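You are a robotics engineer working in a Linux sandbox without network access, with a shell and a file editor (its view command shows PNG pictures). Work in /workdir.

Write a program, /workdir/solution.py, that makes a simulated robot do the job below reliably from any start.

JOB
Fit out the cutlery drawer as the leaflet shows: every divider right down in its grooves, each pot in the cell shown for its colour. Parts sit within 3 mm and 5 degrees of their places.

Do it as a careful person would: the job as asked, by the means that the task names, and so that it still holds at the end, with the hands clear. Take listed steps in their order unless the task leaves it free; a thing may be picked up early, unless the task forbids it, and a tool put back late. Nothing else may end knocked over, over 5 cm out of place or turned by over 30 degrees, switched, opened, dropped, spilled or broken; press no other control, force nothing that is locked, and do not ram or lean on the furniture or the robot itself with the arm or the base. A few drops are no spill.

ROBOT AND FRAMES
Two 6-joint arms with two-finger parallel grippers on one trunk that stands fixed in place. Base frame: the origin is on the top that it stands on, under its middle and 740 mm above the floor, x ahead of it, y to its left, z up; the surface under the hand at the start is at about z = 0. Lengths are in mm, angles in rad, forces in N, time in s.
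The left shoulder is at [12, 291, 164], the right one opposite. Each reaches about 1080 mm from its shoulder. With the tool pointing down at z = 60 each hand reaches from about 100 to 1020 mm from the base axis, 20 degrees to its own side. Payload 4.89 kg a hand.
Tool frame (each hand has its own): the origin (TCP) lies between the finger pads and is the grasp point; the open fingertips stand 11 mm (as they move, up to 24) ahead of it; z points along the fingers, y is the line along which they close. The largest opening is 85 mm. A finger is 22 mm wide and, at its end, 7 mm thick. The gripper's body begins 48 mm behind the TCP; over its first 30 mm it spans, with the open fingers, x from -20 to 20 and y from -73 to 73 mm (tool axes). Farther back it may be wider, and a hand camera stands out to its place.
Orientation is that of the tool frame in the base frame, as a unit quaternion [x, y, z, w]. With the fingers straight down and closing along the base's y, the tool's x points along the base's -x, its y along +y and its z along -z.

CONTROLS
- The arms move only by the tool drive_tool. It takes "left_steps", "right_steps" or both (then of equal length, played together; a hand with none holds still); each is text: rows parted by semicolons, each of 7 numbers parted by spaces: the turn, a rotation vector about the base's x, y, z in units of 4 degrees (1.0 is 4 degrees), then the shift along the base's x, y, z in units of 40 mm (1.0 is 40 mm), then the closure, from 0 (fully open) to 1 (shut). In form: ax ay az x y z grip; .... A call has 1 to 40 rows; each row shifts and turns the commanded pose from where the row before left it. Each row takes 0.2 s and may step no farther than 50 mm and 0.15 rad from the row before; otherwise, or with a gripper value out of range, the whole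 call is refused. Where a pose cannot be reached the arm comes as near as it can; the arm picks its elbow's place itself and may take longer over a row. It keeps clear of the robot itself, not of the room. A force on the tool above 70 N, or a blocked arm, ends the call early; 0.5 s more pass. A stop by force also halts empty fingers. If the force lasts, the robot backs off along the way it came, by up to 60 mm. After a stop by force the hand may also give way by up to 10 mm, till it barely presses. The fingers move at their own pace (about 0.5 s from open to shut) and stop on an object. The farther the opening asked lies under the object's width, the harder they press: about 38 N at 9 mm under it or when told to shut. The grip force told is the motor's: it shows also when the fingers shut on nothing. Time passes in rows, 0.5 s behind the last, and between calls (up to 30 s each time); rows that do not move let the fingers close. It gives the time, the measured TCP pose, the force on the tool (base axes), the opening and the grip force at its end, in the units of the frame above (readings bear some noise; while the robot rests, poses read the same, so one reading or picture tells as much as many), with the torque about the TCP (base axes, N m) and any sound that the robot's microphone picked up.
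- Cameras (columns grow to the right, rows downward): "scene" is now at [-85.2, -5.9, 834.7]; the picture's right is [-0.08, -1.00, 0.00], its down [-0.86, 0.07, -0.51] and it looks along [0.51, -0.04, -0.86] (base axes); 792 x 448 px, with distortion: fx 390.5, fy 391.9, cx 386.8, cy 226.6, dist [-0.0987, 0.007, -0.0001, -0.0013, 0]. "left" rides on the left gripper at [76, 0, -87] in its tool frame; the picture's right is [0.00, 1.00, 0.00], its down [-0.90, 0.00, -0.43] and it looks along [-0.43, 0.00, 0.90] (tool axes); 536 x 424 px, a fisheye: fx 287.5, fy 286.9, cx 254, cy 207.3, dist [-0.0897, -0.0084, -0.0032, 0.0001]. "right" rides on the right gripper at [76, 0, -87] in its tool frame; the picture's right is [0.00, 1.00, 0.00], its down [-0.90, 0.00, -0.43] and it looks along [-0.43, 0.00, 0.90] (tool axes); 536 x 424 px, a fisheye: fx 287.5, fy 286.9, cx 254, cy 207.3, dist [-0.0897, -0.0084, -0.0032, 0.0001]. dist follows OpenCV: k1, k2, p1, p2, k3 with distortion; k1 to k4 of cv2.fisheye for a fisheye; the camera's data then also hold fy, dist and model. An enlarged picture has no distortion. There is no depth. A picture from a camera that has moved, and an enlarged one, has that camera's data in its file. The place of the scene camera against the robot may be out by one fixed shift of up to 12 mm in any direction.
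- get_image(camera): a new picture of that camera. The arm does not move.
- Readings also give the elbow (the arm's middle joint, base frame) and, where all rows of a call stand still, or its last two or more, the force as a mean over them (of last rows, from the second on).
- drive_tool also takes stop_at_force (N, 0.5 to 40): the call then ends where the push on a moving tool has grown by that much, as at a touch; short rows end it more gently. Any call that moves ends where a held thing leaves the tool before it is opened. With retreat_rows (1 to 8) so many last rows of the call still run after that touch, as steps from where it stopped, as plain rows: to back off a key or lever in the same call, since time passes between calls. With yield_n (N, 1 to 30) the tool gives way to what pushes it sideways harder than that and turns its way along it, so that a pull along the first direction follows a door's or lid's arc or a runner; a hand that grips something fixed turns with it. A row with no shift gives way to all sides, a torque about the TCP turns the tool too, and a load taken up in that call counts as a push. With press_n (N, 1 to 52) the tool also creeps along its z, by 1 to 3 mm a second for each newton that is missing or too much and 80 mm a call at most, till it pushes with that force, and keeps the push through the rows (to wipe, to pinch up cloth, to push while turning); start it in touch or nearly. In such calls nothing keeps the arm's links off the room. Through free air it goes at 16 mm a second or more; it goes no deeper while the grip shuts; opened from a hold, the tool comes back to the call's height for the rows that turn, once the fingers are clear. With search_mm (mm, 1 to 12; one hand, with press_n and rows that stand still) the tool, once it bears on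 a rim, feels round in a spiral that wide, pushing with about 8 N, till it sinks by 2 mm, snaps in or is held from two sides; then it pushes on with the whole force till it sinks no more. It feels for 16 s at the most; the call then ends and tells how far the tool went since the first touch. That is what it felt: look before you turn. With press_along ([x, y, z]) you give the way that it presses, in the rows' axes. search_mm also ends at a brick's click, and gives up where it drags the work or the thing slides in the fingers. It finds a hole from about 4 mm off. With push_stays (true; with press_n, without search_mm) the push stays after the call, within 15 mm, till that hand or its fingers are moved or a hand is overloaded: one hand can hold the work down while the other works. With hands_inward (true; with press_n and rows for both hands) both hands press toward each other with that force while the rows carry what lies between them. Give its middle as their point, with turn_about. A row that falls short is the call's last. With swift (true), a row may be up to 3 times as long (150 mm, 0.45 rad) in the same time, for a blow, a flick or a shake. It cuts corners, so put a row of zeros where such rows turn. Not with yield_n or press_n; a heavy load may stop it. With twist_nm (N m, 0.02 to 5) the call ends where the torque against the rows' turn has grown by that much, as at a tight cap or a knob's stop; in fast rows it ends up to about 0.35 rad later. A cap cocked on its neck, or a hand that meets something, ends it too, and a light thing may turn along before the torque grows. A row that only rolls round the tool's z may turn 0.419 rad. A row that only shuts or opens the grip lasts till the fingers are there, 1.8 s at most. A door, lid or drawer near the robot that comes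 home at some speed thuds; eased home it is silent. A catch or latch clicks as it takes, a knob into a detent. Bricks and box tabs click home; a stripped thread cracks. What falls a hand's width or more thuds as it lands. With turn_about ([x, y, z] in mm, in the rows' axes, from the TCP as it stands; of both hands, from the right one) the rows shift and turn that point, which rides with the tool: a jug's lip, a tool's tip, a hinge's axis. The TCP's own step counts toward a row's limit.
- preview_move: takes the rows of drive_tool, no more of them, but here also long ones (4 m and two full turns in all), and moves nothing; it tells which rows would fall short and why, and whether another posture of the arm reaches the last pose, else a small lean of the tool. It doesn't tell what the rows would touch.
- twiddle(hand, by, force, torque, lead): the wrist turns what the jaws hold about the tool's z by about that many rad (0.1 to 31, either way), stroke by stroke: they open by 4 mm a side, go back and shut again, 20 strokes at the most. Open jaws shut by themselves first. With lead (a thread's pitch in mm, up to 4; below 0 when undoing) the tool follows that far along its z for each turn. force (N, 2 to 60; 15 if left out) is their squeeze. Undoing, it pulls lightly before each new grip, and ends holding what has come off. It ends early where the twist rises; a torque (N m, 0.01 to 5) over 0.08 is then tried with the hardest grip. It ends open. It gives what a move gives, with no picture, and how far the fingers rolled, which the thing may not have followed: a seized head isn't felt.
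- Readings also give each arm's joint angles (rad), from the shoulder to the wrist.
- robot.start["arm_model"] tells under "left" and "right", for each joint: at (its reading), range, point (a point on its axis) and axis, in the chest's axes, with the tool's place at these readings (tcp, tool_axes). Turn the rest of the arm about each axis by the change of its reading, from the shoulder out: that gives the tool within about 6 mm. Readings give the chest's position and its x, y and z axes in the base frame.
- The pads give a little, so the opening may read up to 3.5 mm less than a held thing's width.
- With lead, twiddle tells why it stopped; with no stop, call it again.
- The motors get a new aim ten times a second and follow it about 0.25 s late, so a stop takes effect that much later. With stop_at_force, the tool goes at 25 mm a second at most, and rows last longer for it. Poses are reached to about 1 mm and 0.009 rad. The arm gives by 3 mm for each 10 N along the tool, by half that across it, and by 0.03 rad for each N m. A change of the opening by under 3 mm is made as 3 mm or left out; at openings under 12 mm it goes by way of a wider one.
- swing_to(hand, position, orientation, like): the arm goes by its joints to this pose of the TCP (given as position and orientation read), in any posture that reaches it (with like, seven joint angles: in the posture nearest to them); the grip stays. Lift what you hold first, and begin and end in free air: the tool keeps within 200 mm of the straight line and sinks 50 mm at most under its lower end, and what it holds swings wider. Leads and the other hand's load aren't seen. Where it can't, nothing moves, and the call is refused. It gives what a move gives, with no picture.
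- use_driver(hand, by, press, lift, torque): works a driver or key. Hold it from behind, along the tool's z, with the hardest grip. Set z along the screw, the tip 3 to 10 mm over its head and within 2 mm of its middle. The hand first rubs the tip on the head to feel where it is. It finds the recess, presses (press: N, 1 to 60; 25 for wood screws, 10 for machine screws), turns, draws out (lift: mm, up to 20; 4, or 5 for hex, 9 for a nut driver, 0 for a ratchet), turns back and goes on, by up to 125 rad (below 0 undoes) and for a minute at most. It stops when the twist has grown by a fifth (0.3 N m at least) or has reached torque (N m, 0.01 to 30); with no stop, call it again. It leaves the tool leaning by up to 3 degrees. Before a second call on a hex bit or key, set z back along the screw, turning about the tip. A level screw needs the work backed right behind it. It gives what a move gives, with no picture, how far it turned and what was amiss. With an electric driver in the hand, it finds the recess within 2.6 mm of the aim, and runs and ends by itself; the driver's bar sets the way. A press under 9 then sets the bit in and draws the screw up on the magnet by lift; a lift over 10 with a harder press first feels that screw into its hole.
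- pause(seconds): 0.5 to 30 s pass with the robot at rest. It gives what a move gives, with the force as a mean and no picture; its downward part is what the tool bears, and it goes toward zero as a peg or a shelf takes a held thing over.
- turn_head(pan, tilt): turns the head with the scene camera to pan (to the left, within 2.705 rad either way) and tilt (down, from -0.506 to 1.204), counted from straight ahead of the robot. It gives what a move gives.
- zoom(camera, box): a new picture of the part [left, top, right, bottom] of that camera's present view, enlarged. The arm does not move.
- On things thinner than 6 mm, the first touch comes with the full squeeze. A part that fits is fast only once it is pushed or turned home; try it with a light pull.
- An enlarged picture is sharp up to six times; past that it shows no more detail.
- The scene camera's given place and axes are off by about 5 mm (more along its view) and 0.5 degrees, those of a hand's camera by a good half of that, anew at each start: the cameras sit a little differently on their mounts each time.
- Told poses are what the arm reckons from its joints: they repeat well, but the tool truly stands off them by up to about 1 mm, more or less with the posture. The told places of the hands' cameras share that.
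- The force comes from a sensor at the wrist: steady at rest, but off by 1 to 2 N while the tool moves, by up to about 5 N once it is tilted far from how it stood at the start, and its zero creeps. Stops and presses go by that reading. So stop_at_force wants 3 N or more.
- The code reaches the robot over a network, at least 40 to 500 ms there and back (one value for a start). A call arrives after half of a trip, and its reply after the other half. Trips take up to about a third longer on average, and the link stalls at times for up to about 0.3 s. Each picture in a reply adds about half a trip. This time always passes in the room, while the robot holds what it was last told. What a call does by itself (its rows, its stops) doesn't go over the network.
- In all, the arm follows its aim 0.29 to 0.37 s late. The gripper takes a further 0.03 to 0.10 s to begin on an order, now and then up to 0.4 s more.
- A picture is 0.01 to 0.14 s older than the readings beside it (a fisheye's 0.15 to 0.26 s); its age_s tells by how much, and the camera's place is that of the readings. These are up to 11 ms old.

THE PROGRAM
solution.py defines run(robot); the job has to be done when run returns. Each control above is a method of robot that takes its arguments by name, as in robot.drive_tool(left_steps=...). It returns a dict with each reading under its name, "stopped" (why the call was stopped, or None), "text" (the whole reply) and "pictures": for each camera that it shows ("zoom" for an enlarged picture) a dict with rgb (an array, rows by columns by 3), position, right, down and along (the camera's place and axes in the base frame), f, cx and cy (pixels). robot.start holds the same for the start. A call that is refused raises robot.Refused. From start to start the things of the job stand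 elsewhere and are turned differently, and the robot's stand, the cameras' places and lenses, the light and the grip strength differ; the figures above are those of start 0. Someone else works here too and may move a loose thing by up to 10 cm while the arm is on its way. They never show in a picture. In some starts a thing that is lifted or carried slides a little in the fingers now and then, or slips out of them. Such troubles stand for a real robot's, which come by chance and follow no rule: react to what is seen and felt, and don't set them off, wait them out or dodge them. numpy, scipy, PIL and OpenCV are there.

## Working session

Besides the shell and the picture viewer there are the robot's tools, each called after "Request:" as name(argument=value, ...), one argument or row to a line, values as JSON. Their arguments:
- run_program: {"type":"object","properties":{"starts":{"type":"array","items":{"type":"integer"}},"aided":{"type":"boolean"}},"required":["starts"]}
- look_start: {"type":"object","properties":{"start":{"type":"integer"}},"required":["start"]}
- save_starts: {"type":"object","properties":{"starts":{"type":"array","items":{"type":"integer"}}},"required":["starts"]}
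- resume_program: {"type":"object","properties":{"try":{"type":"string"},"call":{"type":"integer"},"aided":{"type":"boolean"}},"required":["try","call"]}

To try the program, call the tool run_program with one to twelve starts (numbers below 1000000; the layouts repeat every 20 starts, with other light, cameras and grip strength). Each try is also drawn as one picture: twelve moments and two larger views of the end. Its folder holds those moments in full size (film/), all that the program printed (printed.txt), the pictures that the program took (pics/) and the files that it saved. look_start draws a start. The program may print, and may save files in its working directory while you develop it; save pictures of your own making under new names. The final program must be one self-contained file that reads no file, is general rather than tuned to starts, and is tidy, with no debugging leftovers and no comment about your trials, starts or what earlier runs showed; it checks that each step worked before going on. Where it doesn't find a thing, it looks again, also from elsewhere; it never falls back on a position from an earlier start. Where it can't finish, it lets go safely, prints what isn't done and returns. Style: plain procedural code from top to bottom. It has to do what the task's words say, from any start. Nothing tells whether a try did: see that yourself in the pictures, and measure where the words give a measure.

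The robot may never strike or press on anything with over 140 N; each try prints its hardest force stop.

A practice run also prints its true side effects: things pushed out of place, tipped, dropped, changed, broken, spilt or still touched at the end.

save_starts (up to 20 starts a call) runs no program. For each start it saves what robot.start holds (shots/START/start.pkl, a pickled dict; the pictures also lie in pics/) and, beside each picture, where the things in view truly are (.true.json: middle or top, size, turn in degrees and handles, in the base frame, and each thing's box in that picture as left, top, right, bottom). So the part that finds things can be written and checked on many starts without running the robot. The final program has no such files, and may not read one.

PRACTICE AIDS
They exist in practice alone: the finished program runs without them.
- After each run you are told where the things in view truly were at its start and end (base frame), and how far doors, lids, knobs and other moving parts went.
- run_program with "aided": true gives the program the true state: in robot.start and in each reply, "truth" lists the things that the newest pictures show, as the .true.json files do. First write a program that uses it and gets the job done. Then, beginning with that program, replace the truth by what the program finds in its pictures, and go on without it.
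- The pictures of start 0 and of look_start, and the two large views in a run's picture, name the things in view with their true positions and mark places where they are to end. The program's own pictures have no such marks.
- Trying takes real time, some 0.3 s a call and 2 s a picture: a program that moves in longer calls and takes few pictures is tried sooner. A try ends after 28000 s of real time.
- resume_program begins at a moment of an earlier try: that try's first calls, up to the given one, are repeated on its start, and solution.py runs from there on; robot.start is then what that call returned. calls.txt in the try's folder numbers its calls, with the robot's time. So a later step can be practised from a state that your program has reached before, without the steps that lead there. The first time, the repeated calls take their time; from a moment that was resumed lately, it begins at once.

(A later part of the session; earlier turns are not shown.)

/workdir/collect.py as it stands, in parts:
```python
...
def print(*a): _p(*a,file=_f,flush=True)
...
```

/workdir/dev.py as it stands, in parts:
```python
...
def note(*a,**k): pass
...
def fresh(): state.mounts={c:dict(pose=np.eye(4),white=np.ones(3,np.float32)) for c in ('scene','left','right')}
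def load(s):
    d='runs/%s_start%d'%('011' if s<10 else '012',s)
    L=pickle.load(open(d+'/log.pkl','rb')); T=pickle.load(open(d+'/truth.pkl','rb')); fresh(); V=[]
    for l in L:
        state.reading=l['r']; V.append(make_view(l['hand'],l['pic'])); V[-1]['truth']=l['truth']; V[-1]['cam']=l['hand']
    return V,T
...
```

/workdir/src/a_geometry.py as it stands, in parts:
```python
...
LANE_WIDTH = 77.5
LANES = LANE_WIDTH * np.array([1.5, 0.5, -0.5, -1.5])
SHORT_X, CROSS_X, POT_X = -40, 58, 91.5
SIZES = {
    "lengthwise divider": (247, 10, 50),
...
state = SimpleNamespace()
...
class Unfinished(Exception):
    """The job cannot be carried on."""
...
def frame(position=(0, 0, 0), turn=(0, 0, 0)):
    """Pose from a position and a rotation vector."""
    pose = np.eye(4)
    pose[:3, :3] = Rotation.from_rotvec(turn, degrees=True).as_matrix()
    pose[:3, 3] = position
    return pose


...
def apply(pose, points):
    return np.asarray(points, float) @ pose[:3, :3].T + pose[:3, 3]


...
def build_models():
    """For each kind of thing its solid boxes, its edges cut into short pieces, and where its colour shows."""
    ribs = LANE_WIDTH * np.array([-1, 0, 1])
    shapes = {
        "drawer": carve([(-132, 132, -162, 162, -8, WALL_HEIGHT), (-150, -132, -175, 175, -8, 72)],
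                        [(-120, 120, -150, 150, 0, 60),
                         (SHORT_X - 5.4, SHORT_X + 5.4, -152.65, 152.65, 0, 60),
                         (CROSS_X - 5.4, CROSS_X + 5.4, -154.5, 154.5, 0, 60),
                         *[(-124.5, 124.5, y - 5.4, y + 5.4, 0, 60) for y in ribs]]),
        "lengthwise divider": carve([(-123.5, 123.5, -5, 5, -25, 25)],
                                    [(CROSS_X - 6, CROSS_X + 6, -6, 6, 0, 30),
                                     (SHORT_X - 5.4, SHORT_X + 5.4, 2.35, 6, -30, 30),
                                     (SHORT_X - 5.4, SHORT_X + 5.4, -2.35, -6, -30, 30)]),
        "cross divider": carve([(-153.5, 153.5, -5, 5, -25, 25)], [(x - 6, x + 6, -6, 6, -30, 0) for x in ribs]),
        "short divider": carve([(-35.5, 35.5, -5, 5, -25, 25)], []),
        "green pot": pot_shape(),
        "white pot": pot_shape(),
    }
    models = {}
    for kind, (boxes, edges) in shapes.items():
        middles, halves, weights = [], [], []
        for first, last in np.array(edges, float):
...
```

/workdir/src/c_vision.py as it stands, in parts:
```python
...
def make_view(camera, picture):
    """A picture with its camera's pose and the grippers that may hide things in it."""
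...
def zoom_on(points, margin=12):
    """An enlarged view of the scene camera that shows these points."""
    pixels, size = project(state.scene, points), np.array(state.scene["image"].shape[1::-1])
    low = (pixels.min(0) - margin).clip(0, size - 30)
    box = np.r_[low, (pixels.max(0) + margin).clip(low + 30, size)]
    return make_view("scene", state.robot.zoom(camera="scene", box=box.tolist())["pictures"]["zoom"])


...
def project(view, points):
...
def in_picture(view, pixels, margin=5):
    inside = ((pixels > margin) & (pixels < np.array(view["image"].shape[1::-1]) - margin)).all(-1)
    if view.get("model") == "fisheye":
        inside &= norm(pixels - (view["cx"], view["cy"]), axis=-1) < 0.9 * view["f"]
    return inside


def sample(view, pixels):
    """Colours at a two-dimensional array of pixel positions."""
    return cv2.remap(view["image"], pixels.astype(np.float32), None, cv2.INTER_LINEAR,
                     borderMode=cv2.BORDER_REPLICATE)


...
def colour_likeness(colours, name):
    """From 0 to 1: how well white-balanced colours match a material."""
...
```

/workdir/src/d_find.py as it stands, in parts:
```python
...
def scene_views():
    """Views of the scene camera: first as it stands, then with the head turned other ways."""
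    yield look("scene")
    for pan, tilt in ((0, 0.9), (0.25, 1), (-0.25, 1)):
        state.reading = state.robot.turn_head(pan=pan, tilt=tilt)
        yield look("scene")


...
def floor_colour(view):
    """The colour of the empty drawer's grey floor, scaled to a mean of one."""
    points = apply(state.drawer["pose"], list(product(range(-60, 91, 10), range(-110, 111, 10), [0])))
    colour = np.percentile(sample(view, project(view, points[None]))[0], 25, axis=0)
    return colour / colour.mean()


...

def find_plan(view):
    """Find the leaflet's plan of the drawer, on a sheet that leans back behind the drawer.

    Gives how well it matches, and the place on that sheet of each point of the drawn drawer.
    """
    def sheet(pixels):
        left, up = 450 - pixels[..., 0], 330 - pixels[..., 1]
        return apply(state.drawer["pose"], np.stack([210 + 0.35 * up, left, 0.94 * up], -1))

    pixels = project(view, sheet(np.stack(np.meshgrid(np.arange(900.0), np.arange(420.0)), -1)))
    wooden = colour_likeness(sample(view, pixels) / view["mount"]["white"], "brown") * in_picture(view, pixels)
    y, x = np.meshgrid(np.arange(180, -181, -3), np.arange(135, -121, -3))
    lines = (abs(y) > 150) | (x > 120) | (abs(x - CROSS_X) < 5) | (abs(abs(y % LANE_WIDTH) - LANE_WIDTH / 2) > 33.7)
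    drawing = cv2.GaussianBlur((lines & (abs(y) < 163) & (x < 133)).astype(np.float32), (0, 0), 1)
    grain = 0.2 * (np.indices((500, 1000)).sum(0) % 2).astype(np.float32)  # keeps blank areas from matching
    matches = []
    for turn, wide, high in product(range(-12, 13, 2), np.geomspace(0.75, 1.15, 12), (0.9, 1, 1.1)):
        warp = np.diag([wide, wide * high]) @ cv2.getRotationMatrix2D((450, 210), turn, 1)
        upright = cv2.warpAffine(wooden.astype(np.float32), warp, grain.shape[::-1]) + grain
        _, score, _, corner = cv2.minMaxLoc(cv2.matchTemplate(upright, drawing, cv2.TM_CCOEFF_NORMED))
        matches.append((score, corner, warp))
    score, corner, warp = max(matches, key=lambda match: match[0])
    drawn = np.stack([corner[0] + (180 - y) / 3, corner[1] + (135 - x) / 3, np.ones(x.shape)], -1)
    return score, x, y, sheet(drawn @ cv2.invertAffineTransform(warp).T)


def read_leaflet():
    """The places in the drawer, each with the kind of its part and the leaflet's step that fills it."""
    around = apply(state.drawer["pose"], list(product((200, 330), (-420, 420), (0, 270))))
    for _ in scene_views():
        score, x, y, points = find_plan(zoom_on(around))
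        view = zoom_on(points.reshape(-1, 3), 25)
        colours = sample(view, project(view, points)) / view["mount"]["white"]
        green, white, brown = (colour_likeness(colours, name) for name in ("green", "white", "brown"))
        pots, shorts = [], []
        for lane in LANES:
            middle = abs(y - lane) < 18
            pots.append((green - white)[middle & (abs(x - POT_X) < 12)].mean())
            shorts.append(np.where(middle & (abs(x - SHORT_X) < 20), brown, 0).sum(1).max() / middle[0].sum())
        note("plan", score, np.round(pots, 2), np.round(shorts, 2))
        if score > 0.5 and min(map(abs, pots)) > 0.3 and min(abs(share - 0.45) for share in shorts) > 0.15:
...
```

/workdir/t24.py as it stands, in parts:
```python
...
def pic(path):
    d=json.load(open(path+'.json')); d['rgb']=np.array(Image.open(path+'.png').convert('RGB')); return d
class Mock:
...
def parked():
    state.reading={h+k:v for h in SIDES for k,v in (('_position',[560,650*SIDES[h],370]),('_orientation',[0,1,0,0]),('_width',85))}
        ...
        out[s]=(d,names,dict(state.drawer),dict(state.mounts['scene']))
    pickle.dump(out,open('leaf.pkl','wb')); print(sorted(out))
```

View /workdir/v/a.png

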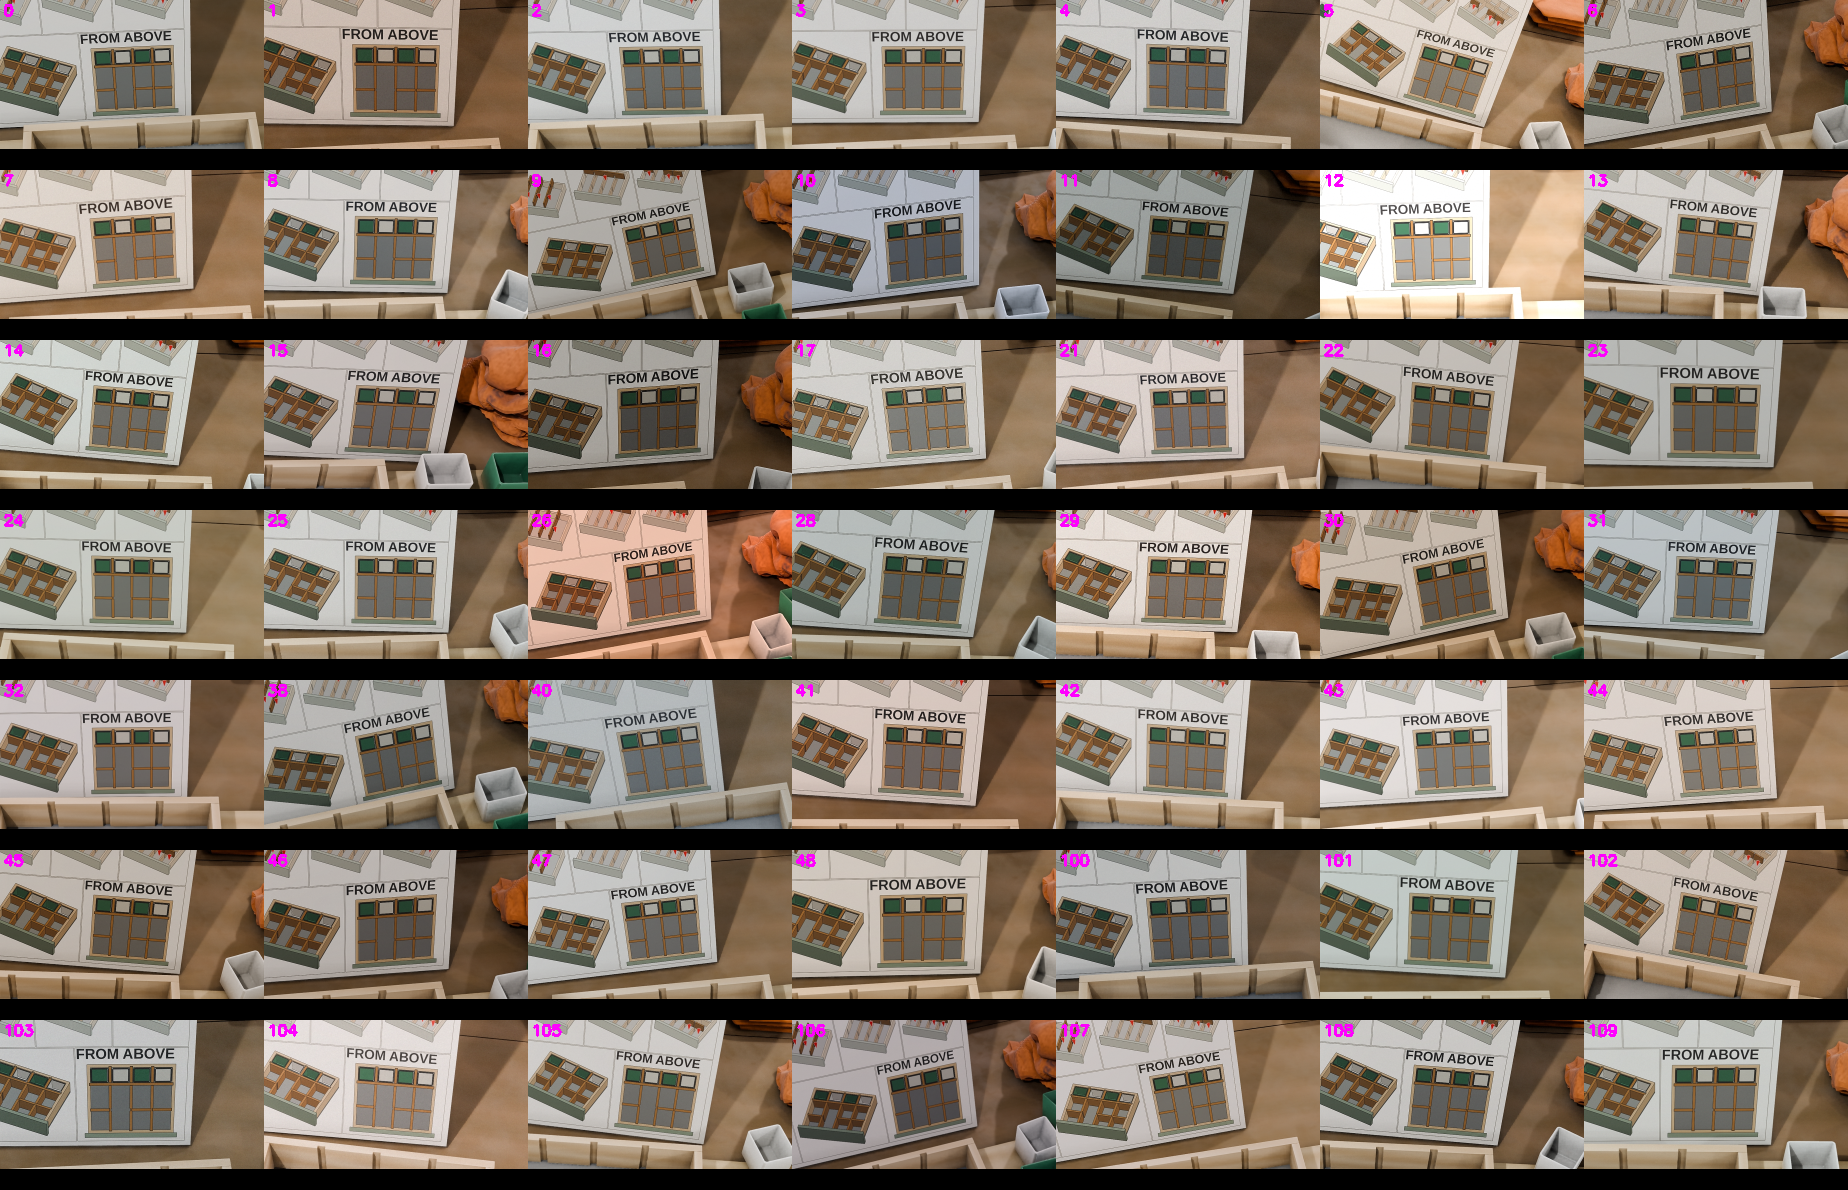

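```bash
cd /workdir && python - <<'EOF'
s=open('src/d_find.py').read()
a=s.index('def find_plan'); 
new='''def find_plan(view):
    """Find the leaflet's plan of the drawer, on a sheet that leans back behind the drawer.

    The plan is known by its brown lines, and by its floor being darker than the paper. Gives how well
    it matches, a grid of points on the drawn drawer, and their places on that sheet.
    """
    def sheet(pixels):
        left, up = 450 - pixels[..., 0], 330 - pixels[..., 1]
        return apply(state.drawer["pose"], np.stack([210 + 0.35 * up, left, 0.94 * up], -1))

    pixels = project(view, sheet(np.stack(np.meshgrid(np.arange(900.0), np.arange(420.0)), -1)))
    colours = sample(view, pixels) / view["mount"]["white"]
    layers = [colour_likeness(colours, "brown") * in_picture(view, pixels), -2 * np.log(colours.mean(2) / 128 + 0.1)]
    y, x = np.meshgrid(np.arange(180, -181, -3), np.arange(135, -121, -3))
    inside = (abs(y) < 163) & (x < 133)
    lines = (abs(y) > 150) | (x > 120) | (abs(x - CROSS_X) < 5) | (abs(abs(y % LANE_WIDTH) - LANE_WIDTH / 2) > 33.7)
    shades = inside * 0.5 + ((abs(y) < 150) & (x < CROSS_X + 5)) * 0.5
    drawings = [cv2.GaussianBlur(drawing.astype(np.float32), (0, 0), 1) for drawing in (lines & inside, shades)]
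    grain = 0.2 * (np.indices((500, 1000)).sum(0) % 2).astype(np.float32)  # keeps blank areas from matching
    matches = []
    for turn, wide, high in product(range(-12, 13, 2), np.geomspace(0.75, 1.15, 12), (0.9, 1, 1.1)):
        warp = np.diag([wide, wide * high]) @ cv2.getRotationMatrix2D((450, 210), turn, 1)
        upright = [cv2.warpAffine(layer.astype(np.float32), warp, grain.shape[::-1]) + grain for layer in layers]
        scores = sum(cv2.matchTemplate(*pair, cv2.TM_CCOEFF_NORMED) for pair in zip(upright, drawings)) / 2
        _, score, _, corner = cv2.minMaxLoc(scores)
        matches.append((score, corner, warp))
    score, corner, warp = max(matches, key=lambda match: match[0])
    drawn = np.stack([corner[0] + (180 - y) / 3, corner[1] + (135 - x) / 3, np.ones(x.shape)], -1)
    return score, x, y, sheet(drawn @ cv2.invertAffineTransform(warp).T)


def read_leaflet():
    """The places in the drawer, each with the kind of its part and the leaflet's step that fills it."""
    around = apply(state.drawer["pose"], list(product((200, 330), (-420, 420), (0, 270))))
    for _ in scene_views():
        score, x, y, points = find_plan(zoom_on(around))
        view = zoom_on(points.reshape(-1, 3), 25)
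        colours = sample(view, project(view, points)) / view["mount"]["white"]
        green, white, brown = (colour_likeness(colours, name) for name in ("green", "white", "brown"))
        pots, shorts = [], []
        for lane in LANES:
            middle = abs(y - lane) < 18
            pots.append((green - white)[middle & (abs(x - POT_X) < 12)].mean())
            shorts.append(np.where(middle & (abs(x - SHORT_X) < 20), brown, 0).sum(1).max() / middle[0].sum())
        ribs = [np.where(abs(y - rib) < 12, brown, 0)[x[:, 0] < CROSS_X].max(1).mean() for rib in RIBS]
        note("plan", score, np.round(pots, 2), np.round(shorts, 2), np.round(ribs, 2))
        if min(score, *ribs) > 0.55 and min(map(abs, pots)) > 0.3 and min(abs(share - 0.45) for share in shorts) > 0.15:
            state.leaflet_y = apply(inv(state.drawer["pose"]), points)[..., 1].mean() + 110
            places = [(2, "lengthwise divider", (0, y, 25), 0) for y in RIBS]
            places += [(3, "cross divider", (CROSS_X, 0, 25), 90)]
            places += [(4, "short divider", (SHORT_X, y, 25), 90) for y, share in zip(LANES, shorts) if share > 0.45]
            places += [(5, "green pot" if tint > 0 else "white pot", (POT_X, y, 27), 90) for y, tint in zip(LANES, pots)]
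            return [{"step": step, "kind": kind, "pose": frame(middle, (0, 0, yaw)), "filled": False}
                    for step, kind, middle, yaw in places]
    raise Unfinished("the leaflet's plan could not be read")
'''
open('src/d_find.py','w').write(s[:a]+new)
s=open('src/a_geometry.py').read()
s=s.replace('''LANES = LANE_WIDTH * np.array([1.5, 0.5, -0.5, -1.5])
''','''LANES = LANE_WIDTH * np.array([1.5, 0.5, -0.5, -1.5])
RIBS = LANE_WIDTH * np.array([-1, 0, 1])  # the lines between the lanes
''').replace('''    ribs = LANE_WIDTH * np.array([-1, 0, 1])
''','').replace('for y in ribs','for y in RIBS').replace('for x in ribs','for x in RIBS')
open('src/a_geometry.py','w').write(s)
EOF
cat > t26.py <<'EOF'
import dev
from t24 import *
import t24
L=pickle.load(open('leaf.pkl','rb'))
gain=float(sys.argv[1]); only=eval(sys.argv[2]) if len(sys.argv)>2 else None
_pic=t24.pic
def gpic(path):
    d=_pic(path)
    if gain:
        g=gain/np.percentile(d['rgb'].mean(2),80) if '011' in path or 'g' not in G else G['g']
        d['rgb']=np.clip(d['rgb']*G['g'],0,255).astype(np.uint8)
    return d
G={}
def nt(tag,*a,**k): print(s,'%.2f'%a[0],*a[1:],flush=True)
dev.note=nt
for s,(d,names,D,M) in sorted(L.items()):
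    if only and s not in only: continue
    G['g']=gain/np.percentile(_pic(d+names[5])['rgb'].mean(2),80) if gain else 1
    t24.pic=gpic if gain else _pic
    fresh(); parked(); state.places=[]; state.drawer=D; state.mounts['scene']=dict(M)
    if gain:
        v=make_view('scene',gpic(d+names[2])); state.mounts['scene']['white']=floor_colour(v)
    state.robot=Mock(d,names[3:])
    try: read_leaflet()
    except Exception as e: print(s,'FAIL',repr(e)[:50])
EOF
export OMP_NUM_THREADS=1 OPENBLAS_NUM_THREADS=1; (python t26.py 0 > o1.txt &) ; time python t26.py 380 > o2.txt; sleep 5; paste o1.txt o2.txt | tr -s ' ' | sed 's/0\.98/H/g'
```

```text
0 0.60 [ H -H H -H] [1. 0.02 1. 1. ] [1. 1. 1.]	0 0.46 [-H -H -H -H] [0.02 0.02 0.02 0.02] [0.87 0.86 0.85]
1 0.63 [ H -H H -H] [1. 0.05 1. 1. ] [1. 1. 1.]	0 FAIL AttributeError("'Mock' object has no attribute 'tu
2 0.63 [ H -H H -H] [1. 0.02 1. 1. ] [1. 1. 0.99]	1 0.45 [-0.53 -0.52 -0.47 -0.5 ] [0.36 0.37 0.38 0.37] [0.96 0.95 0.94]
3 0.60 [ H -H H -H] [1. 0.02 1. 1. ] [1. 1. 1.]	1 FAIL AttributeError("'Mock' object has no attribute 'tu
4 0.63 [ H -0.89 H -0.84] [1. 0.02 1. 1. ] [1. 1. 1.]	2 0.48 [-H -H -H -H] [0.02 0.02 0.02 0.02] [0.88 0.88 0.88]
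5 0.55 [ H -H H -H] [H 0.04 H 0.97] [H H H]	2 FAIL AttributeError("'Mock' object has no attribute 'tu
6 0.60 [ H -H H -H] [1. 0.05 1. 1. ] [1. 1. 1.]	3 0.44 [-H -H -H -H] [0.02 0.02 0.02 0.02] [0.02 0.02 0.02]
7 0.58 [ H -H H -H] [1. 0.09 1. 1. ] [1. 1. 1.]	3 FAIL AttributeError("'Mock' object has no attribute 'tu
8 0.63 [ H -H H -H] [0.99 0.02 1. 1. ] [0.99 0.99 0.99]	4 0.45 [-H -H -H -H] [0.03 0.02 0.02 0.02] [0.88 0.88 0.88]
9 0.60 [ H -H H -H] [1. 0.02 1. 1. ] [1. 1. 1.]	4 FAIL AttributeError("'Mock' object has no attribute 'tu
10 0.65 [ H -0.89 H -0.86] [1. 0.02 1. 1. ] [1. 1. 1.]	5 0.46 [ 0. -0.18 -0.92 -H] [0.5 0.64 0.64 0.02] [0.17 0.16 0.17]
11 0.66 [ H -0.8 H -0.8 ] [1. 0.03 1. 1. ] [1. 1. 1.]	5 FAIL AttributeError("'Mock' object has no attribute 'tu
12 0.52 [-H -H -H -H] [0.02 0.02 0.02 0.02] [0.85 0.85 0.85]	6 0.46 [-H -H -H -H] [0.1 0.1 0.11 0.1 ] [0.9 0.89 0.89]
12 FAIL AttributeError("'Mock' object has no attribute 'tu	6 FAIL AttributeError("'Mock' object has no attribute 'tu
13 0.60 [ H -H H -H] [1. 0.02 1. 1. ] [1. 1. 1.]	7 0.46 [0. 0. 0. 0.] [0.52 0.56 0.56 0.56] [0.56 0.56 0.56]
14 0.59 [ H -H H -H] [1. 0.06 1. 1. ] [1. 1. 1.]	7 FAIL AttributeError("'Mock' object has no attribute 'tu
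15 0.60 [ H -H H -H] [1. 0.02 1. 1. ] [1. 1. 1.]	8 0.45 [-H -H -H -H] [0.02 0.02 0.02 0.02] [0.86 0.86 0.85]
16 0.64 [ H -0.71 H -0.67] [1. 0.11 1. 1. ] [1. 1. 1.]	8 FAIL AttributeError("'Mock' object has no attribute 'tu
17 0.54 [ H -H H -H] [0.96 0.02 0.96 0.97] [0.95 0.96 0.96]	9 0.46 [-H -H -H -H] [0.02 0.02 0.02 0.02] [0.89 0.89 0.9 ]
17 FAIL AttributeError("'Mock' object has no attribute 'tu	9 FAIL AttributeError("'Mock' object has no attribute 'tu
21 0.62 [ H -H H -H] [0.99 0.02 1. 0.99] [0.99 H 0.99]	10 0.49 [-0.8 -0.8 -0.84 -0.88] [0.02 0.02 0.02 0.02] [0.88 0.87 0.87]
22 0.64 [ H -H H -H] [1. 0.02 1. 1. ] [1. 1. 1.]	10 FAIL AttributeError("'Mock' object has no attribute 'tu
23 0.62 [ H -H H -H] [1. 0.03 1. 1. ] [1. 1. 1.]	11 0.56 [ H -H H -H] [1. 0.04 1. 1. ] [1. 1. 1.]
24 0.59 [ H -H H -H] [1. 0.02 1. 1. ] [1. 1. 1.]	12 0.46 [-0.54 -0.54 -0.53 -0.54] [0.02 0.02 0.02 0.02] [0.02 0.02 0.02]
25 0.61 [ H -H H -H] [1. 0.02 1. 1. ] [1. 1. 1.]	12 FAIL AttributeError("'Mock' object has no attribute 'tu
26 0.60 [ H -H H -H] [1. 0.02 1. 1. ] [1. 1. 1.]	13 0.44 [-0.75 -0.76 -0.85 -0.96] [0.02 0.02 0.02 0.02] [0.11 0.13 0.14]
28 0.64 [ H -H H -H] [1. 0.02 1. 1. ] [1. 1. 1.]	13 FAIL AttributeError("'Mock' object has no attribute 'tu
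29 0.60 [ H -H H -H] [1. 0.02 1. 1. ] [1. 1. 1.]	14 0.44 [-H -H -H -H] [0.04 0.04 0.08 0.07] [0.9 0.88 0.86]
30 0.63 [ H -H H -H] [1. 0.06 1. 1. ] [1. 1. 1.]	14 FAIL AttributeError("'Mock' object has no attribute 'tu
31 0.61 [ H -H H -H] [1. 0.02 0.99 1. ] [0.99 0.99 1. ]	15 0.45 [-H -H -H -H] [0.02 0.02 0.02 0.02] [0.89 0.87 0.86]
32 0.61 [ H -H H -H] [1. 0.02 1. 1. ] [1. 1. 1.]	15 FAIL AttributeError("'Mock' object has no attribute 'tu
38 0.65 [ H -H H -H] [1. 0.02 1. 1. ] [1. 1. 1.]	16 0.52 [-H -H -H -H] [0.08 0.1 0.1 0.1 ] [0.87 0.87 0.88]
40 0.59 [ H -H H -H] [0.96 0.02 0.96 0.97] [0.96 0.96 0.95]	16 FAIL AttributeError("'Mock' object has no attribute 'tu
41 0.60 [ H -H H -H] [1. 0.02 1. 1. ] [1. 1. 1.]	17 0.45 [0. 0. 0. 0.] [0.82 0.82 0.82 0.82] [0.82 0.82 0.82]
42 0.60 [ H -H H -H] [1. 0.02 1. 1. ] [1. 1. 1.]	17 FAIL AttributeError("'Mock' object has no attribute 'tu
43 0.59 [ H -H H -H] [0.97 0.02 0.99 0.99] [H H H]	21 0.45 [0. 0. 0. 0.] [0.86 0.86 0.86 0.79] [0.86 0.86 0.86]
44 0.54 [ H -H H -H] [0.96 0.02 0.99 H] [H 0.97 H]	21 FAIL AttributeError("'Mock' object has no attribute 'tu
44 FAIL AttributeError("'Mock' object has no attribute 'tu	22 0.49 [-H -H -H -H] [0.02 0.02 0.05 0.06] [0.93 0.93 0.93]
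45 0.62 [ H -H H -H] [1. 0.08 1. 1. ] [1. 1. 1.]	22 FAIL AttributeError("'Mock' object has no attribute 'tu
46 0.63 [ H -H H -0.95] [1. 0.08 1. 1. ] [1. 1. 1.]	23 0.46 [-H -H -H -H] [0.02 0.02 0.03 0.02] [0.92 0.92 0.92]
47 0.60 [ H -H H -H] [1. 0.02 1. 1. ] [1. 1. 1.]	23 FAIL AttributeError("'Mock' object has no attribute 'tu
48 0.63 [ H -H H -H] [1. 0.02 1. 1. ] [1. 1. 1.]	24 0.45 [-0.9 -H -H -H] [0.02 0.02 0.02 0.02] [0.02 0.02 0.02]
100 0.64 [ H -H H -H] [1. 0.02 1. 1. ] [1. 1. 1.]	24 FAIL AttributeError("'Mock' object has no attribute 'tu
101 0.63 [ H -H H -H] [1. 0.02 1. 1. ] [1. 1. 1.]	25 0.45 [-H -H -H -H] [0.02 0.02 0.03 0.03] [0.89 0.89 0.88]
102 0.61 [ H -H H -H] [1. 0.02 1. 1. ] [1. 1. 1.]	25 FAIL AttributeError("'Mock' object has no attribute 'tu
103 0.60 [ H -H H -H] [1. 0.02 1. 1. ] [1. 1. 1.]	26 0.45 [0. 0. 0. 0.] [0.94 0.94 0.94 0.94] [0.94 0.94 0.94]
104 0.54 [ H -H H -H] [0.93 0.02 0.95 0.95] [0.94 0.93 0.94]	26 FAIL AttributeError("'Mock' object has no attribute 'tu
104 FAIL AttributeError("'Mock' object has no attribute 'tu	28 0.47 [-H -H -H -H] [0.02 0.02 0.02 0.02] [0.88 0.88 0.87]
105 0.60 [ H -H H -H] [1. 0.02 1. 1. ] [1. 1. 1.]	28 FAIL AttributeError("'Mock' object has no attribute 'tu
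106 0.65 [ H -0.92 H -0.87] [1. 0.02 1. 1. ] [1. 1. 1.]	29 0.44 [-0.62 -0.71 -0.79 -0.84] [0.02 0.02 0.02 0.02] [0.1 0.11 0.11]
107 0.56 [ H -H H -H] [1. 0.08 1. 1. ] [1. 1. 1.]	29 FAIL AttributeError("'Mock' object has no attribute 'tu
108 0.63 [ H -H H -H] [1. 0.02 1. 1. ] [1. 1. 1.]	30 0.47 [-0.45 -0.52 -0.51 -0.4 ] [0.41 0.41 0.4 0.4 ] [0.92 0.92 0.92]
109 0.61 [ H -H H -H] [1. 0.02 1. 1. ] [1. 1. 1.]	30 FAIL AttributeError("'Mock' object has no attribute 'tu
	31 0.45 [-H -H -H -H] [0.02 0.02 0.02 0.02] [0.86 0.86 0.86]
	31 FAIL AttributeError("'Mock' object has no attribute 'tu
	32 0.46 [-H -H -H -H] [0.02 0.02 0.03 0.03] [0.89 0.9 0.9 ]
	32 FAIL AttributeError("'Mock' object has no attribute 'tu
	38 0.52 [-H -H -H -H] [0.02 0.02 0.02 0.02] [0.89 0.89 0.89]
	38 FAIL AttributeError("'Mock' object has no attribute 'tu
	40 0.44 [0. 0. 0. 0.] [0.77 0.77 0.77 0.78] [0.78 0.77 0.77]
	40 FAIL AttributeError("'Mock' object has no attribute 'tu
	41 0.44 [0. 0. 0. 0.] [0.86 0.86 0.86 0.86] [0.86 0.86 0.86]
	41 FAIL AttributeError("'Mock' object has no attribute 'tu
	42 0.45 [-H -H -H -H] [0.02 0.02 0.02 0.02] [0.87 0.88 0.87]
	42 FAIL AttributeError("'Mock' object has no attribute 'tu
	43 0.44 [0. 0. 0. 0.] [0.84 0.84 0.84 0.84] [0.84 0.84 0.84]
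	43 FAIL AttributeError("'Mock' object has no attribute 'tu
	44 0.45 [0. 0. 0. 0.] [0.83 0.83 0.83 0.83] [0.83 0.83 0.83]
	44 FAIL AttributeError("'Mock' object has no attribute 'tu
	45 0.47 [-H -H -H -H] [0.14 0.12 0.13 0.15] [0.92 0.91 0.9 ]
	45 FAIL AttributeError("'Mock' object has no attribute 'tu
	46 0.49 [-H -H -H -H] [0.11 0.12 0.12 0.12] [0.91 0.9 0.9 ]
	46 FAIL AttributeError("'Mock' object has no attribute 'tu
	47 0.44 [-0.56 -H -H -0.8 ] [0.73 0.02 0.02 0.02] [0.02 0.02 0.02]
	47 FAIL AttributeError("'Mock' object has no attribute 'tu
	48 0.46 [-H -H -H -H] [0.2 0.19 0.18 0.2 ] [0.92 0.91 0.92]
	48 FAIL AttributeError("'Mock' object has no attribute 'tu
	100 0.51 [-H -H -H -H] [0.02 0.02 0.02 0.02] [0.87 0.86 0.86]
	100 FAIL AttributeError("'Mock' object has no attribute 'tu
	101 0.45 [-H -H -H -H] [0.02 0.02 0.02 0.02] [0.02 0.02 0.02]
	101 FAIL AttributeError("'Mock' object has no attribute 'tu
	102 0.46 [-H -H -H -H] [0.02 0.02 0.03 0.03] [0.87 0.87 0.87]
	102 FAIL AttributeError("'Mock' object has no attribute 'tu
	103 0.44 [-H -H -H -H] [0.02 0.02 0.02 0.02] [0.85 0.83 0.84]
	103 FAIL AttributeError("'Mock' object has no attribute 'tu
	104 0.45 [-H -H -H -H] [0.19 0.19 0.19 0.19] [0.22 0.21 0.2 ]
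	104 FAIL AttributeError("'Mock' object has no attribute 'tu
	105 0.45 [-H -H -H -H] [0.02 0.02 0.02 0.02] [0.12 0.13 0.15]
	105 FAIL AttributeError("'Mock' object has no attribute 'tu
	106 0.51 [-H -H -H -H] [0.02 0.02 0.02 0.02] [0.89 0.88 0.88]
	106 FAIL AttributeError("'Mock' object has no attribute 'tu
	107 0.45 [-H -H -0.77 -0.25] [0.04 0.02 0.02 0.02] [0.02 0.02 0.02]
	107 FAIL AttributeError("'Mock' object has no attribute 'tu
	108 0.48 [-H -H -H -H] [0.02 0.02 0.02 0.02] [0.89 0.88 0.88]
	108 FAIL AttributeError("'Mock' object has no attribute 'tu
	109 0.46 [-H -H -H -H] [0.02 0.02 0.02 0.02] [0.89 0.91 0.91]
	109 FAIL AttributeError("'Mock' object has no attribute 'tu
real	5m58.894s
user	5m54.243s
sys	0m0.525s
```

```bash
cd /workdir && cat > t27.py <<'EOF'
from t24 import *
L=pickle.load(open('leaf.pkl','rb'))
rows=[]
for s,g in ((12,1),(0,1),(17,1),(0,2.4)):
    d,names,D,M=L[s]
    fresh(); parked(); state.places=[]; state.drawer=D; state.mounts['scene']=dict(M)
    p=pic(d+names[4]); p['rgb']=np.clip(p['rgb']*float(g),0,255).astype(np.uint8)
    view=make_view('scene',p)
    def sheet_(pixels):
        left, up = 450 - pixels[..., 0], 330 - pixels[..., 1]
        return apply(state.drawer["pose"], np.stack([210 + 0.35 * up, left, 0.94 * up], -1))
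    pixels = project(view, sheet_(np.stack(np.meshgrid(np.arange(900.0), np.arange(420.0)), -1)))
    colours = sample(view, pixels) / view["mount"]["white"]
    print(s,M['white'],p['rgb'].shape)
    w=colour_likeness(colours,'brown')
    R=np.s_[130:370,330:660]
    rows.append(np.hstack([cv2.resize(a,None,fx=1.3,fy=1.3) for a in (colours[R][...,::-1].clip(0,255).astype(np.uint8),cv2.cvtColor((w[R]*255).astype(np.uint8),cv2.COLOR_GRAY2BGR))]))
cv2.imwrite('v/a.png',np.vstack([np.hstack(rows[:2]),np.hstack(rows[2:])]))
EOF
python t27.py
```

```text
12 [0.99 1.   1.02] (447, 792, 3)
0 [0.98 1.01 1.01] (447, 792, 3)
17 [1.   1.01 0.99] (447, 792, 3)
0 [0.98 1.01 1.01] (447, 792, 3)
```

View /workdir/v/a.png

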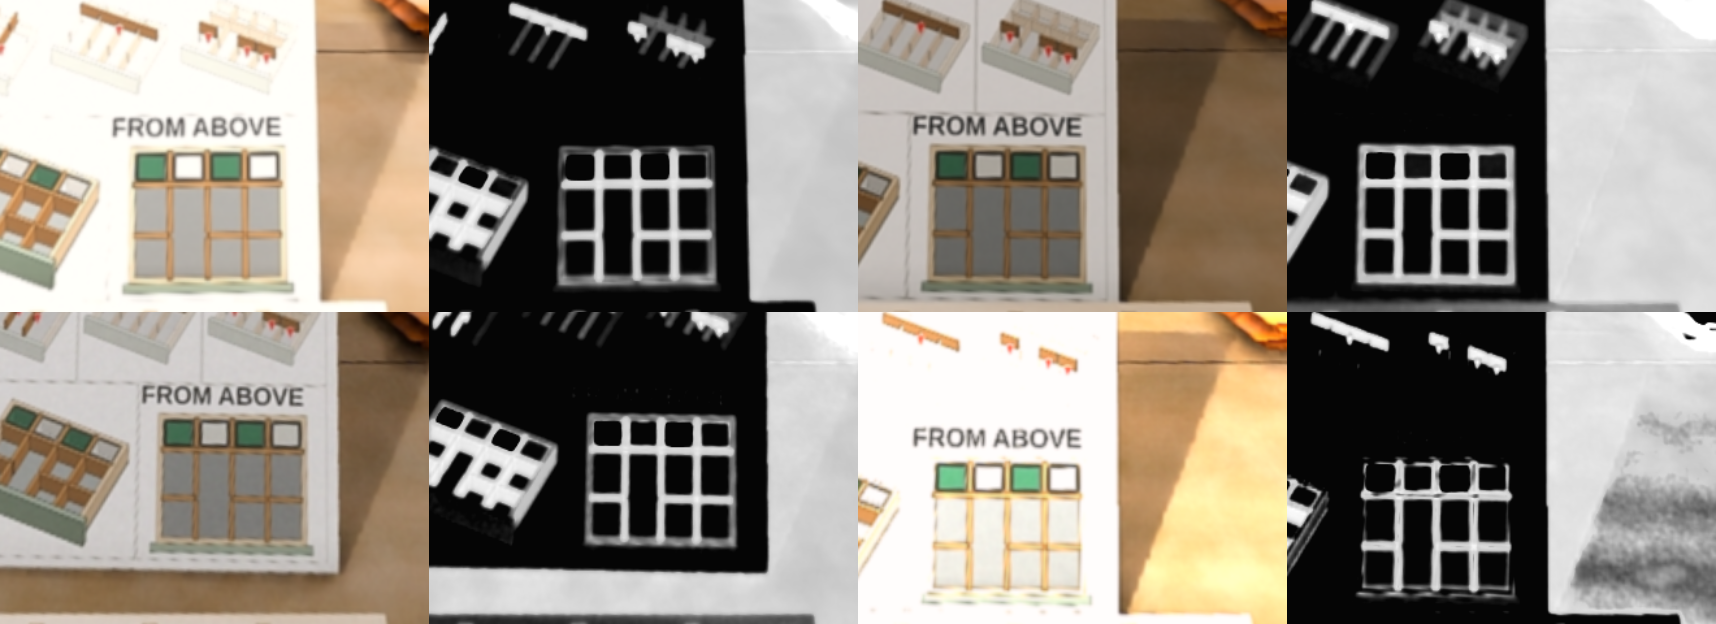

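```bash
cd /workdir && python - <<'EOF'
s=open('src/d_find.py').read()
a=s.index('def find_plan'); b=s.index('    score, corner, warp = max(')
new='''def find_plan(view):
    """Find the leaflet's plan of the drawer, on a sheet that leans back behind the drawer.

    Gives how well it matches, a grid of points on the drawn drawer, and their places on that sheet.
    """
    def sheet(pixels):
        left, up = 450 - pixels[..., 0], 330 - pixels[..., 1]
        return apply(state.drawer["pose"], np.stack([210 + 0.35 * up, left, 0.94 * up], -1))

    pixels = project(view, sheet(np.stack(np.meshgrid(np.arange(900.0), np.arange(420.0)), -1)))
    wooden = colour_likeness(sample(view, pixels) / view["mount"]["white"], "brown") * in_picture(view, pixels)
    y, x = np.meshgrid(np.arange(180, -181, -3), np.arange(135, -121, -3))
    dividers = ((abs(x - CROSS_X) < 6) | (abs(y[..., None] - RIBS).min(2) < 6)) & (abs(y) < 155) & (x < 125)
    walls = ((abs(y) > 150) | (x > 120)) & (abs(y) < 163) & (x < 133)  # these are pale, so they count less
    drawing = cv2.GaussianBlur(np.maximum(dividers, 0.5 * walls).astype(np.float32), (0, 0), 1)
    grain = 0.2 * (np.indices((500, 1000)).sum(0) % 2).astype(np.float32)  # keeps blank areas from matching
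    matches = []
    for turn, wide, high in product(range(-12, 13, 2), np.geomspace(0.75, 1.15, 12), (0.9, 1, 1.1)):
        warp = np.diag([wide, wide * high]) @ cv2.getRotationMatrix2D((450, 210), turn, 1)
        upright = cv2.warpAffine(wooden.astype(np.float32), warp, grain.shape[::-1]) + grain
        _, score, _, corner = cv2.minMaxLoc(cv2.matchTemplate(upright, drawing, cv2.TM_CCOEFF_NORMED))
        matches.append((score, corner, warp))
'''
s=s[:a]+new+s[b:]
a=s.index('        pots, shorts = [], []'); b=s.index('            state.leaflet_y =')
new='''        pots, shorts, crosses = [], [], []
        for lane in LANES:
            middle = abs(y - lane) < 18
            pots.append((green - white)[middle & (abs(x - POT_X) < 12)].mean())
            for shares, line in ((shorts, SHORT_X), (crosses, CROSS_X)):
                shares.append(np.where(middle & (abs(x - line) < 20), brown, 0).sum(1).max() / middle[0].sum())
        note("plan", score, np.round(pots, 2), np.round(shorts, 2), np.round(crosses, 2))
        is_clear = min(map(abs, pots)) > 0.3 and min(abs(share - 0.45) for share in shorts) > 0.15
        if score > 0.45 and min(crosses) > 0.6 and is_clear:
'''
s=s[:a]+new+s[b:]
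open('src/d_find.py','w').write(s)
s=open('t26.py').read()
s=s.replace("def nt(tag,*a,**k): print(s,'%.2f'%a[0],*a[1:],flush=True)","def nt(tag,*a,**k): print('%d:%.2f/%.2f/%.2f/%.2f/%.2f'%(s,a[0],min(a[1]*[1,-1,1,-1]),min(a[2][[0,2,3]]),a[2][1],min(a[3])),end=' ',flush=True)").replace("print(s,'FAIL',repr(e)[:50])","print('FAIL',end=' ')")
open('t26.py','w').write(s)
EOF
export OMP_NUM_THREADS=1 OPENBLAS_NUM_THREADS=1; (python t26.py 0 > o1.txt &) ; time python t26.py 340 > o2.txt; sleep 5; cat o1.txt | sed 's/0\././g'; echo; echo; cat o2.txt | sed 's/0\././g'
```

```text
0:.77/.98/1.00/.02/1.00 1:.73/.98/1.00/.05/1.00 2:.76/.98/1.00/.02/1.00 3:.74/.98/1.00/.02/1.00 4:.74/.84/1.00/.02/1.00 5:.73/.98/.97/.04/.96 6:.72/.98/1.00/.05/1.00 7:.72/.98/1.00/.09/1.00 8:.75/.98/1.00/.02/1.00 9:.75/.98/1.00/.02/1.00 10:.74/.86/1.00/.02/1.00 11:.73/.80/1.00/.03/1.00 12:.72/.98/.96/.02/.96 13:.74/.98/1.00/.02/1.00 14:.72/.98/1.00/.06/1.00 15:.71/.98/1.00/.02/1.00 16:.72/.67/1.00/.10/1.00 17:.77/.98/.96/.02/.95 21:.76/.98/.99/.02/.99 22:.75/.98/1.00/.02/1.00 23:.74/.98/1.00/.03/1.00 24:.74/.98/1.00/.02/1.00 25:.76/.98/1.00/.02/1.00 26:.72/.98/1.00/.02/1.00 28:.74/.98/1.00/.02/1.00 29:.76/.98/1.00/.02/1.00 30:.72/.98/1.00/.06/1.00 31:.76/.98/1.00/.02/.99 32:.76/.98/1.00/.02/1.00 38:.73/.98/1.00/.02/1.00 40:.77/.98/.96/.02/.95 41:.74/.98/1.00/.02/1.00 42:.75/.98/1.00/.02/.99 43:.75/.98/.97/.02/.98 44:.74/.98/.96/.02/.97 45:.74/.98/1.00/.08/1.00 46:.70/.96/1.00/.08/1.00 47:.75/.98/1.00/.02/1.00 48:.73/.98/1.00/.02/1.00 100:.76/.98/1.00/.02/1.00 101:.74/.98/1.00/.02/1.00 102:.76/.98/1.00/.02/1.00 103:.75/.98/1.00/.02/1.00 104:.73/.98/.93/.02/.93 105:.75/.98/1.00/.02/1.00 106:.71/.87/1.00/.02/1.00 107:.74/.98/1.00/.08/1.00 108:.74/.98/1.00/.02/1.00 109:.75/.98/1.00/.02/1.00 

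0:.72/.98/1.00/.02/1.00 1:.68/.98/1.00/.12/1.00 2:.73/.98/1.00/.02/1.00 3:.70/.98/1.00/.02/1.00 4:.73/.98/1.00/.02/1.00 5:.62/.98/.93/.09/.91 6:.69/.98/1.00/.09/1.00 7:.57/.98/1.00/.33/1.00 FAIL 8:.71/.98/.97/.02/1.00 9:.68/.98/1.00/.02/1.00 10:.76/.98/1.00/.02/1.00 11:.73/.97/1.00/.04/1.00 12:.66/.98/.80/.02/.76 13:.68/.98/1.00/.02/1.00 14:.69/.98/1.00/.03/1.00 15:.67/.98/.96/.02/1.00 16:.73/.98/1.00/.10/1.00 17:.67/.98/.95/.02/.93 21:.70/.98/1.00/.02/.99 22:.72/.98/1.00/.02/1.00 23:.71/.98/1.00/.02/1.00 24:.68/.98/1.00/.02/1.00 25:.71/.98/1.00/.02/1.00 26:.45/.98/.86/.64/1.00 28:.73/.98/1.00/.02/1.00 29:.68/.98/1.00/.02/1.00 30:.65/.98/1.00/.33/1.00 FAIL 31:.74/.94/1.00/.02/1.00 32:.70/.98/1.00/.02/1.00 38:.74/.98/1.00/.02/1.00 40:.70/.98/.93/.02/.92 41:.67/.98/1.00/.14/1.00 42:.68/.98/1.00/.02/.99 43:.68/.98/.97/.02/.97 44:.64/.98/.96/.02/.95 45:.68/.98/1.00/.10/1.00 46:.70/.98/1.00/.11/1.00 47:.70/.98/1.00/.02/1.00 48:.67/.98/1.00/.18/1.00 100:.75/.98/1.00/.02/1.00 101:.72/.98/1.00/.02/1.00 102:.67/.98/1.00/.02/1.00 103:.71/.98/.99/.02/1.00 104:.65/.98/.87/.02/.85 105:.68/.98/.92/.02/1.00 106:.73/.98/1.00/.02/1.00 107:.64/.98/1.00/.16/1.00 108:.73/.98/1.00/.02/1.00 109:.71/.98/1.00/.02/1.00 
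real	2m50.959s
user	2m49.641s
sys	0m0.459s
```

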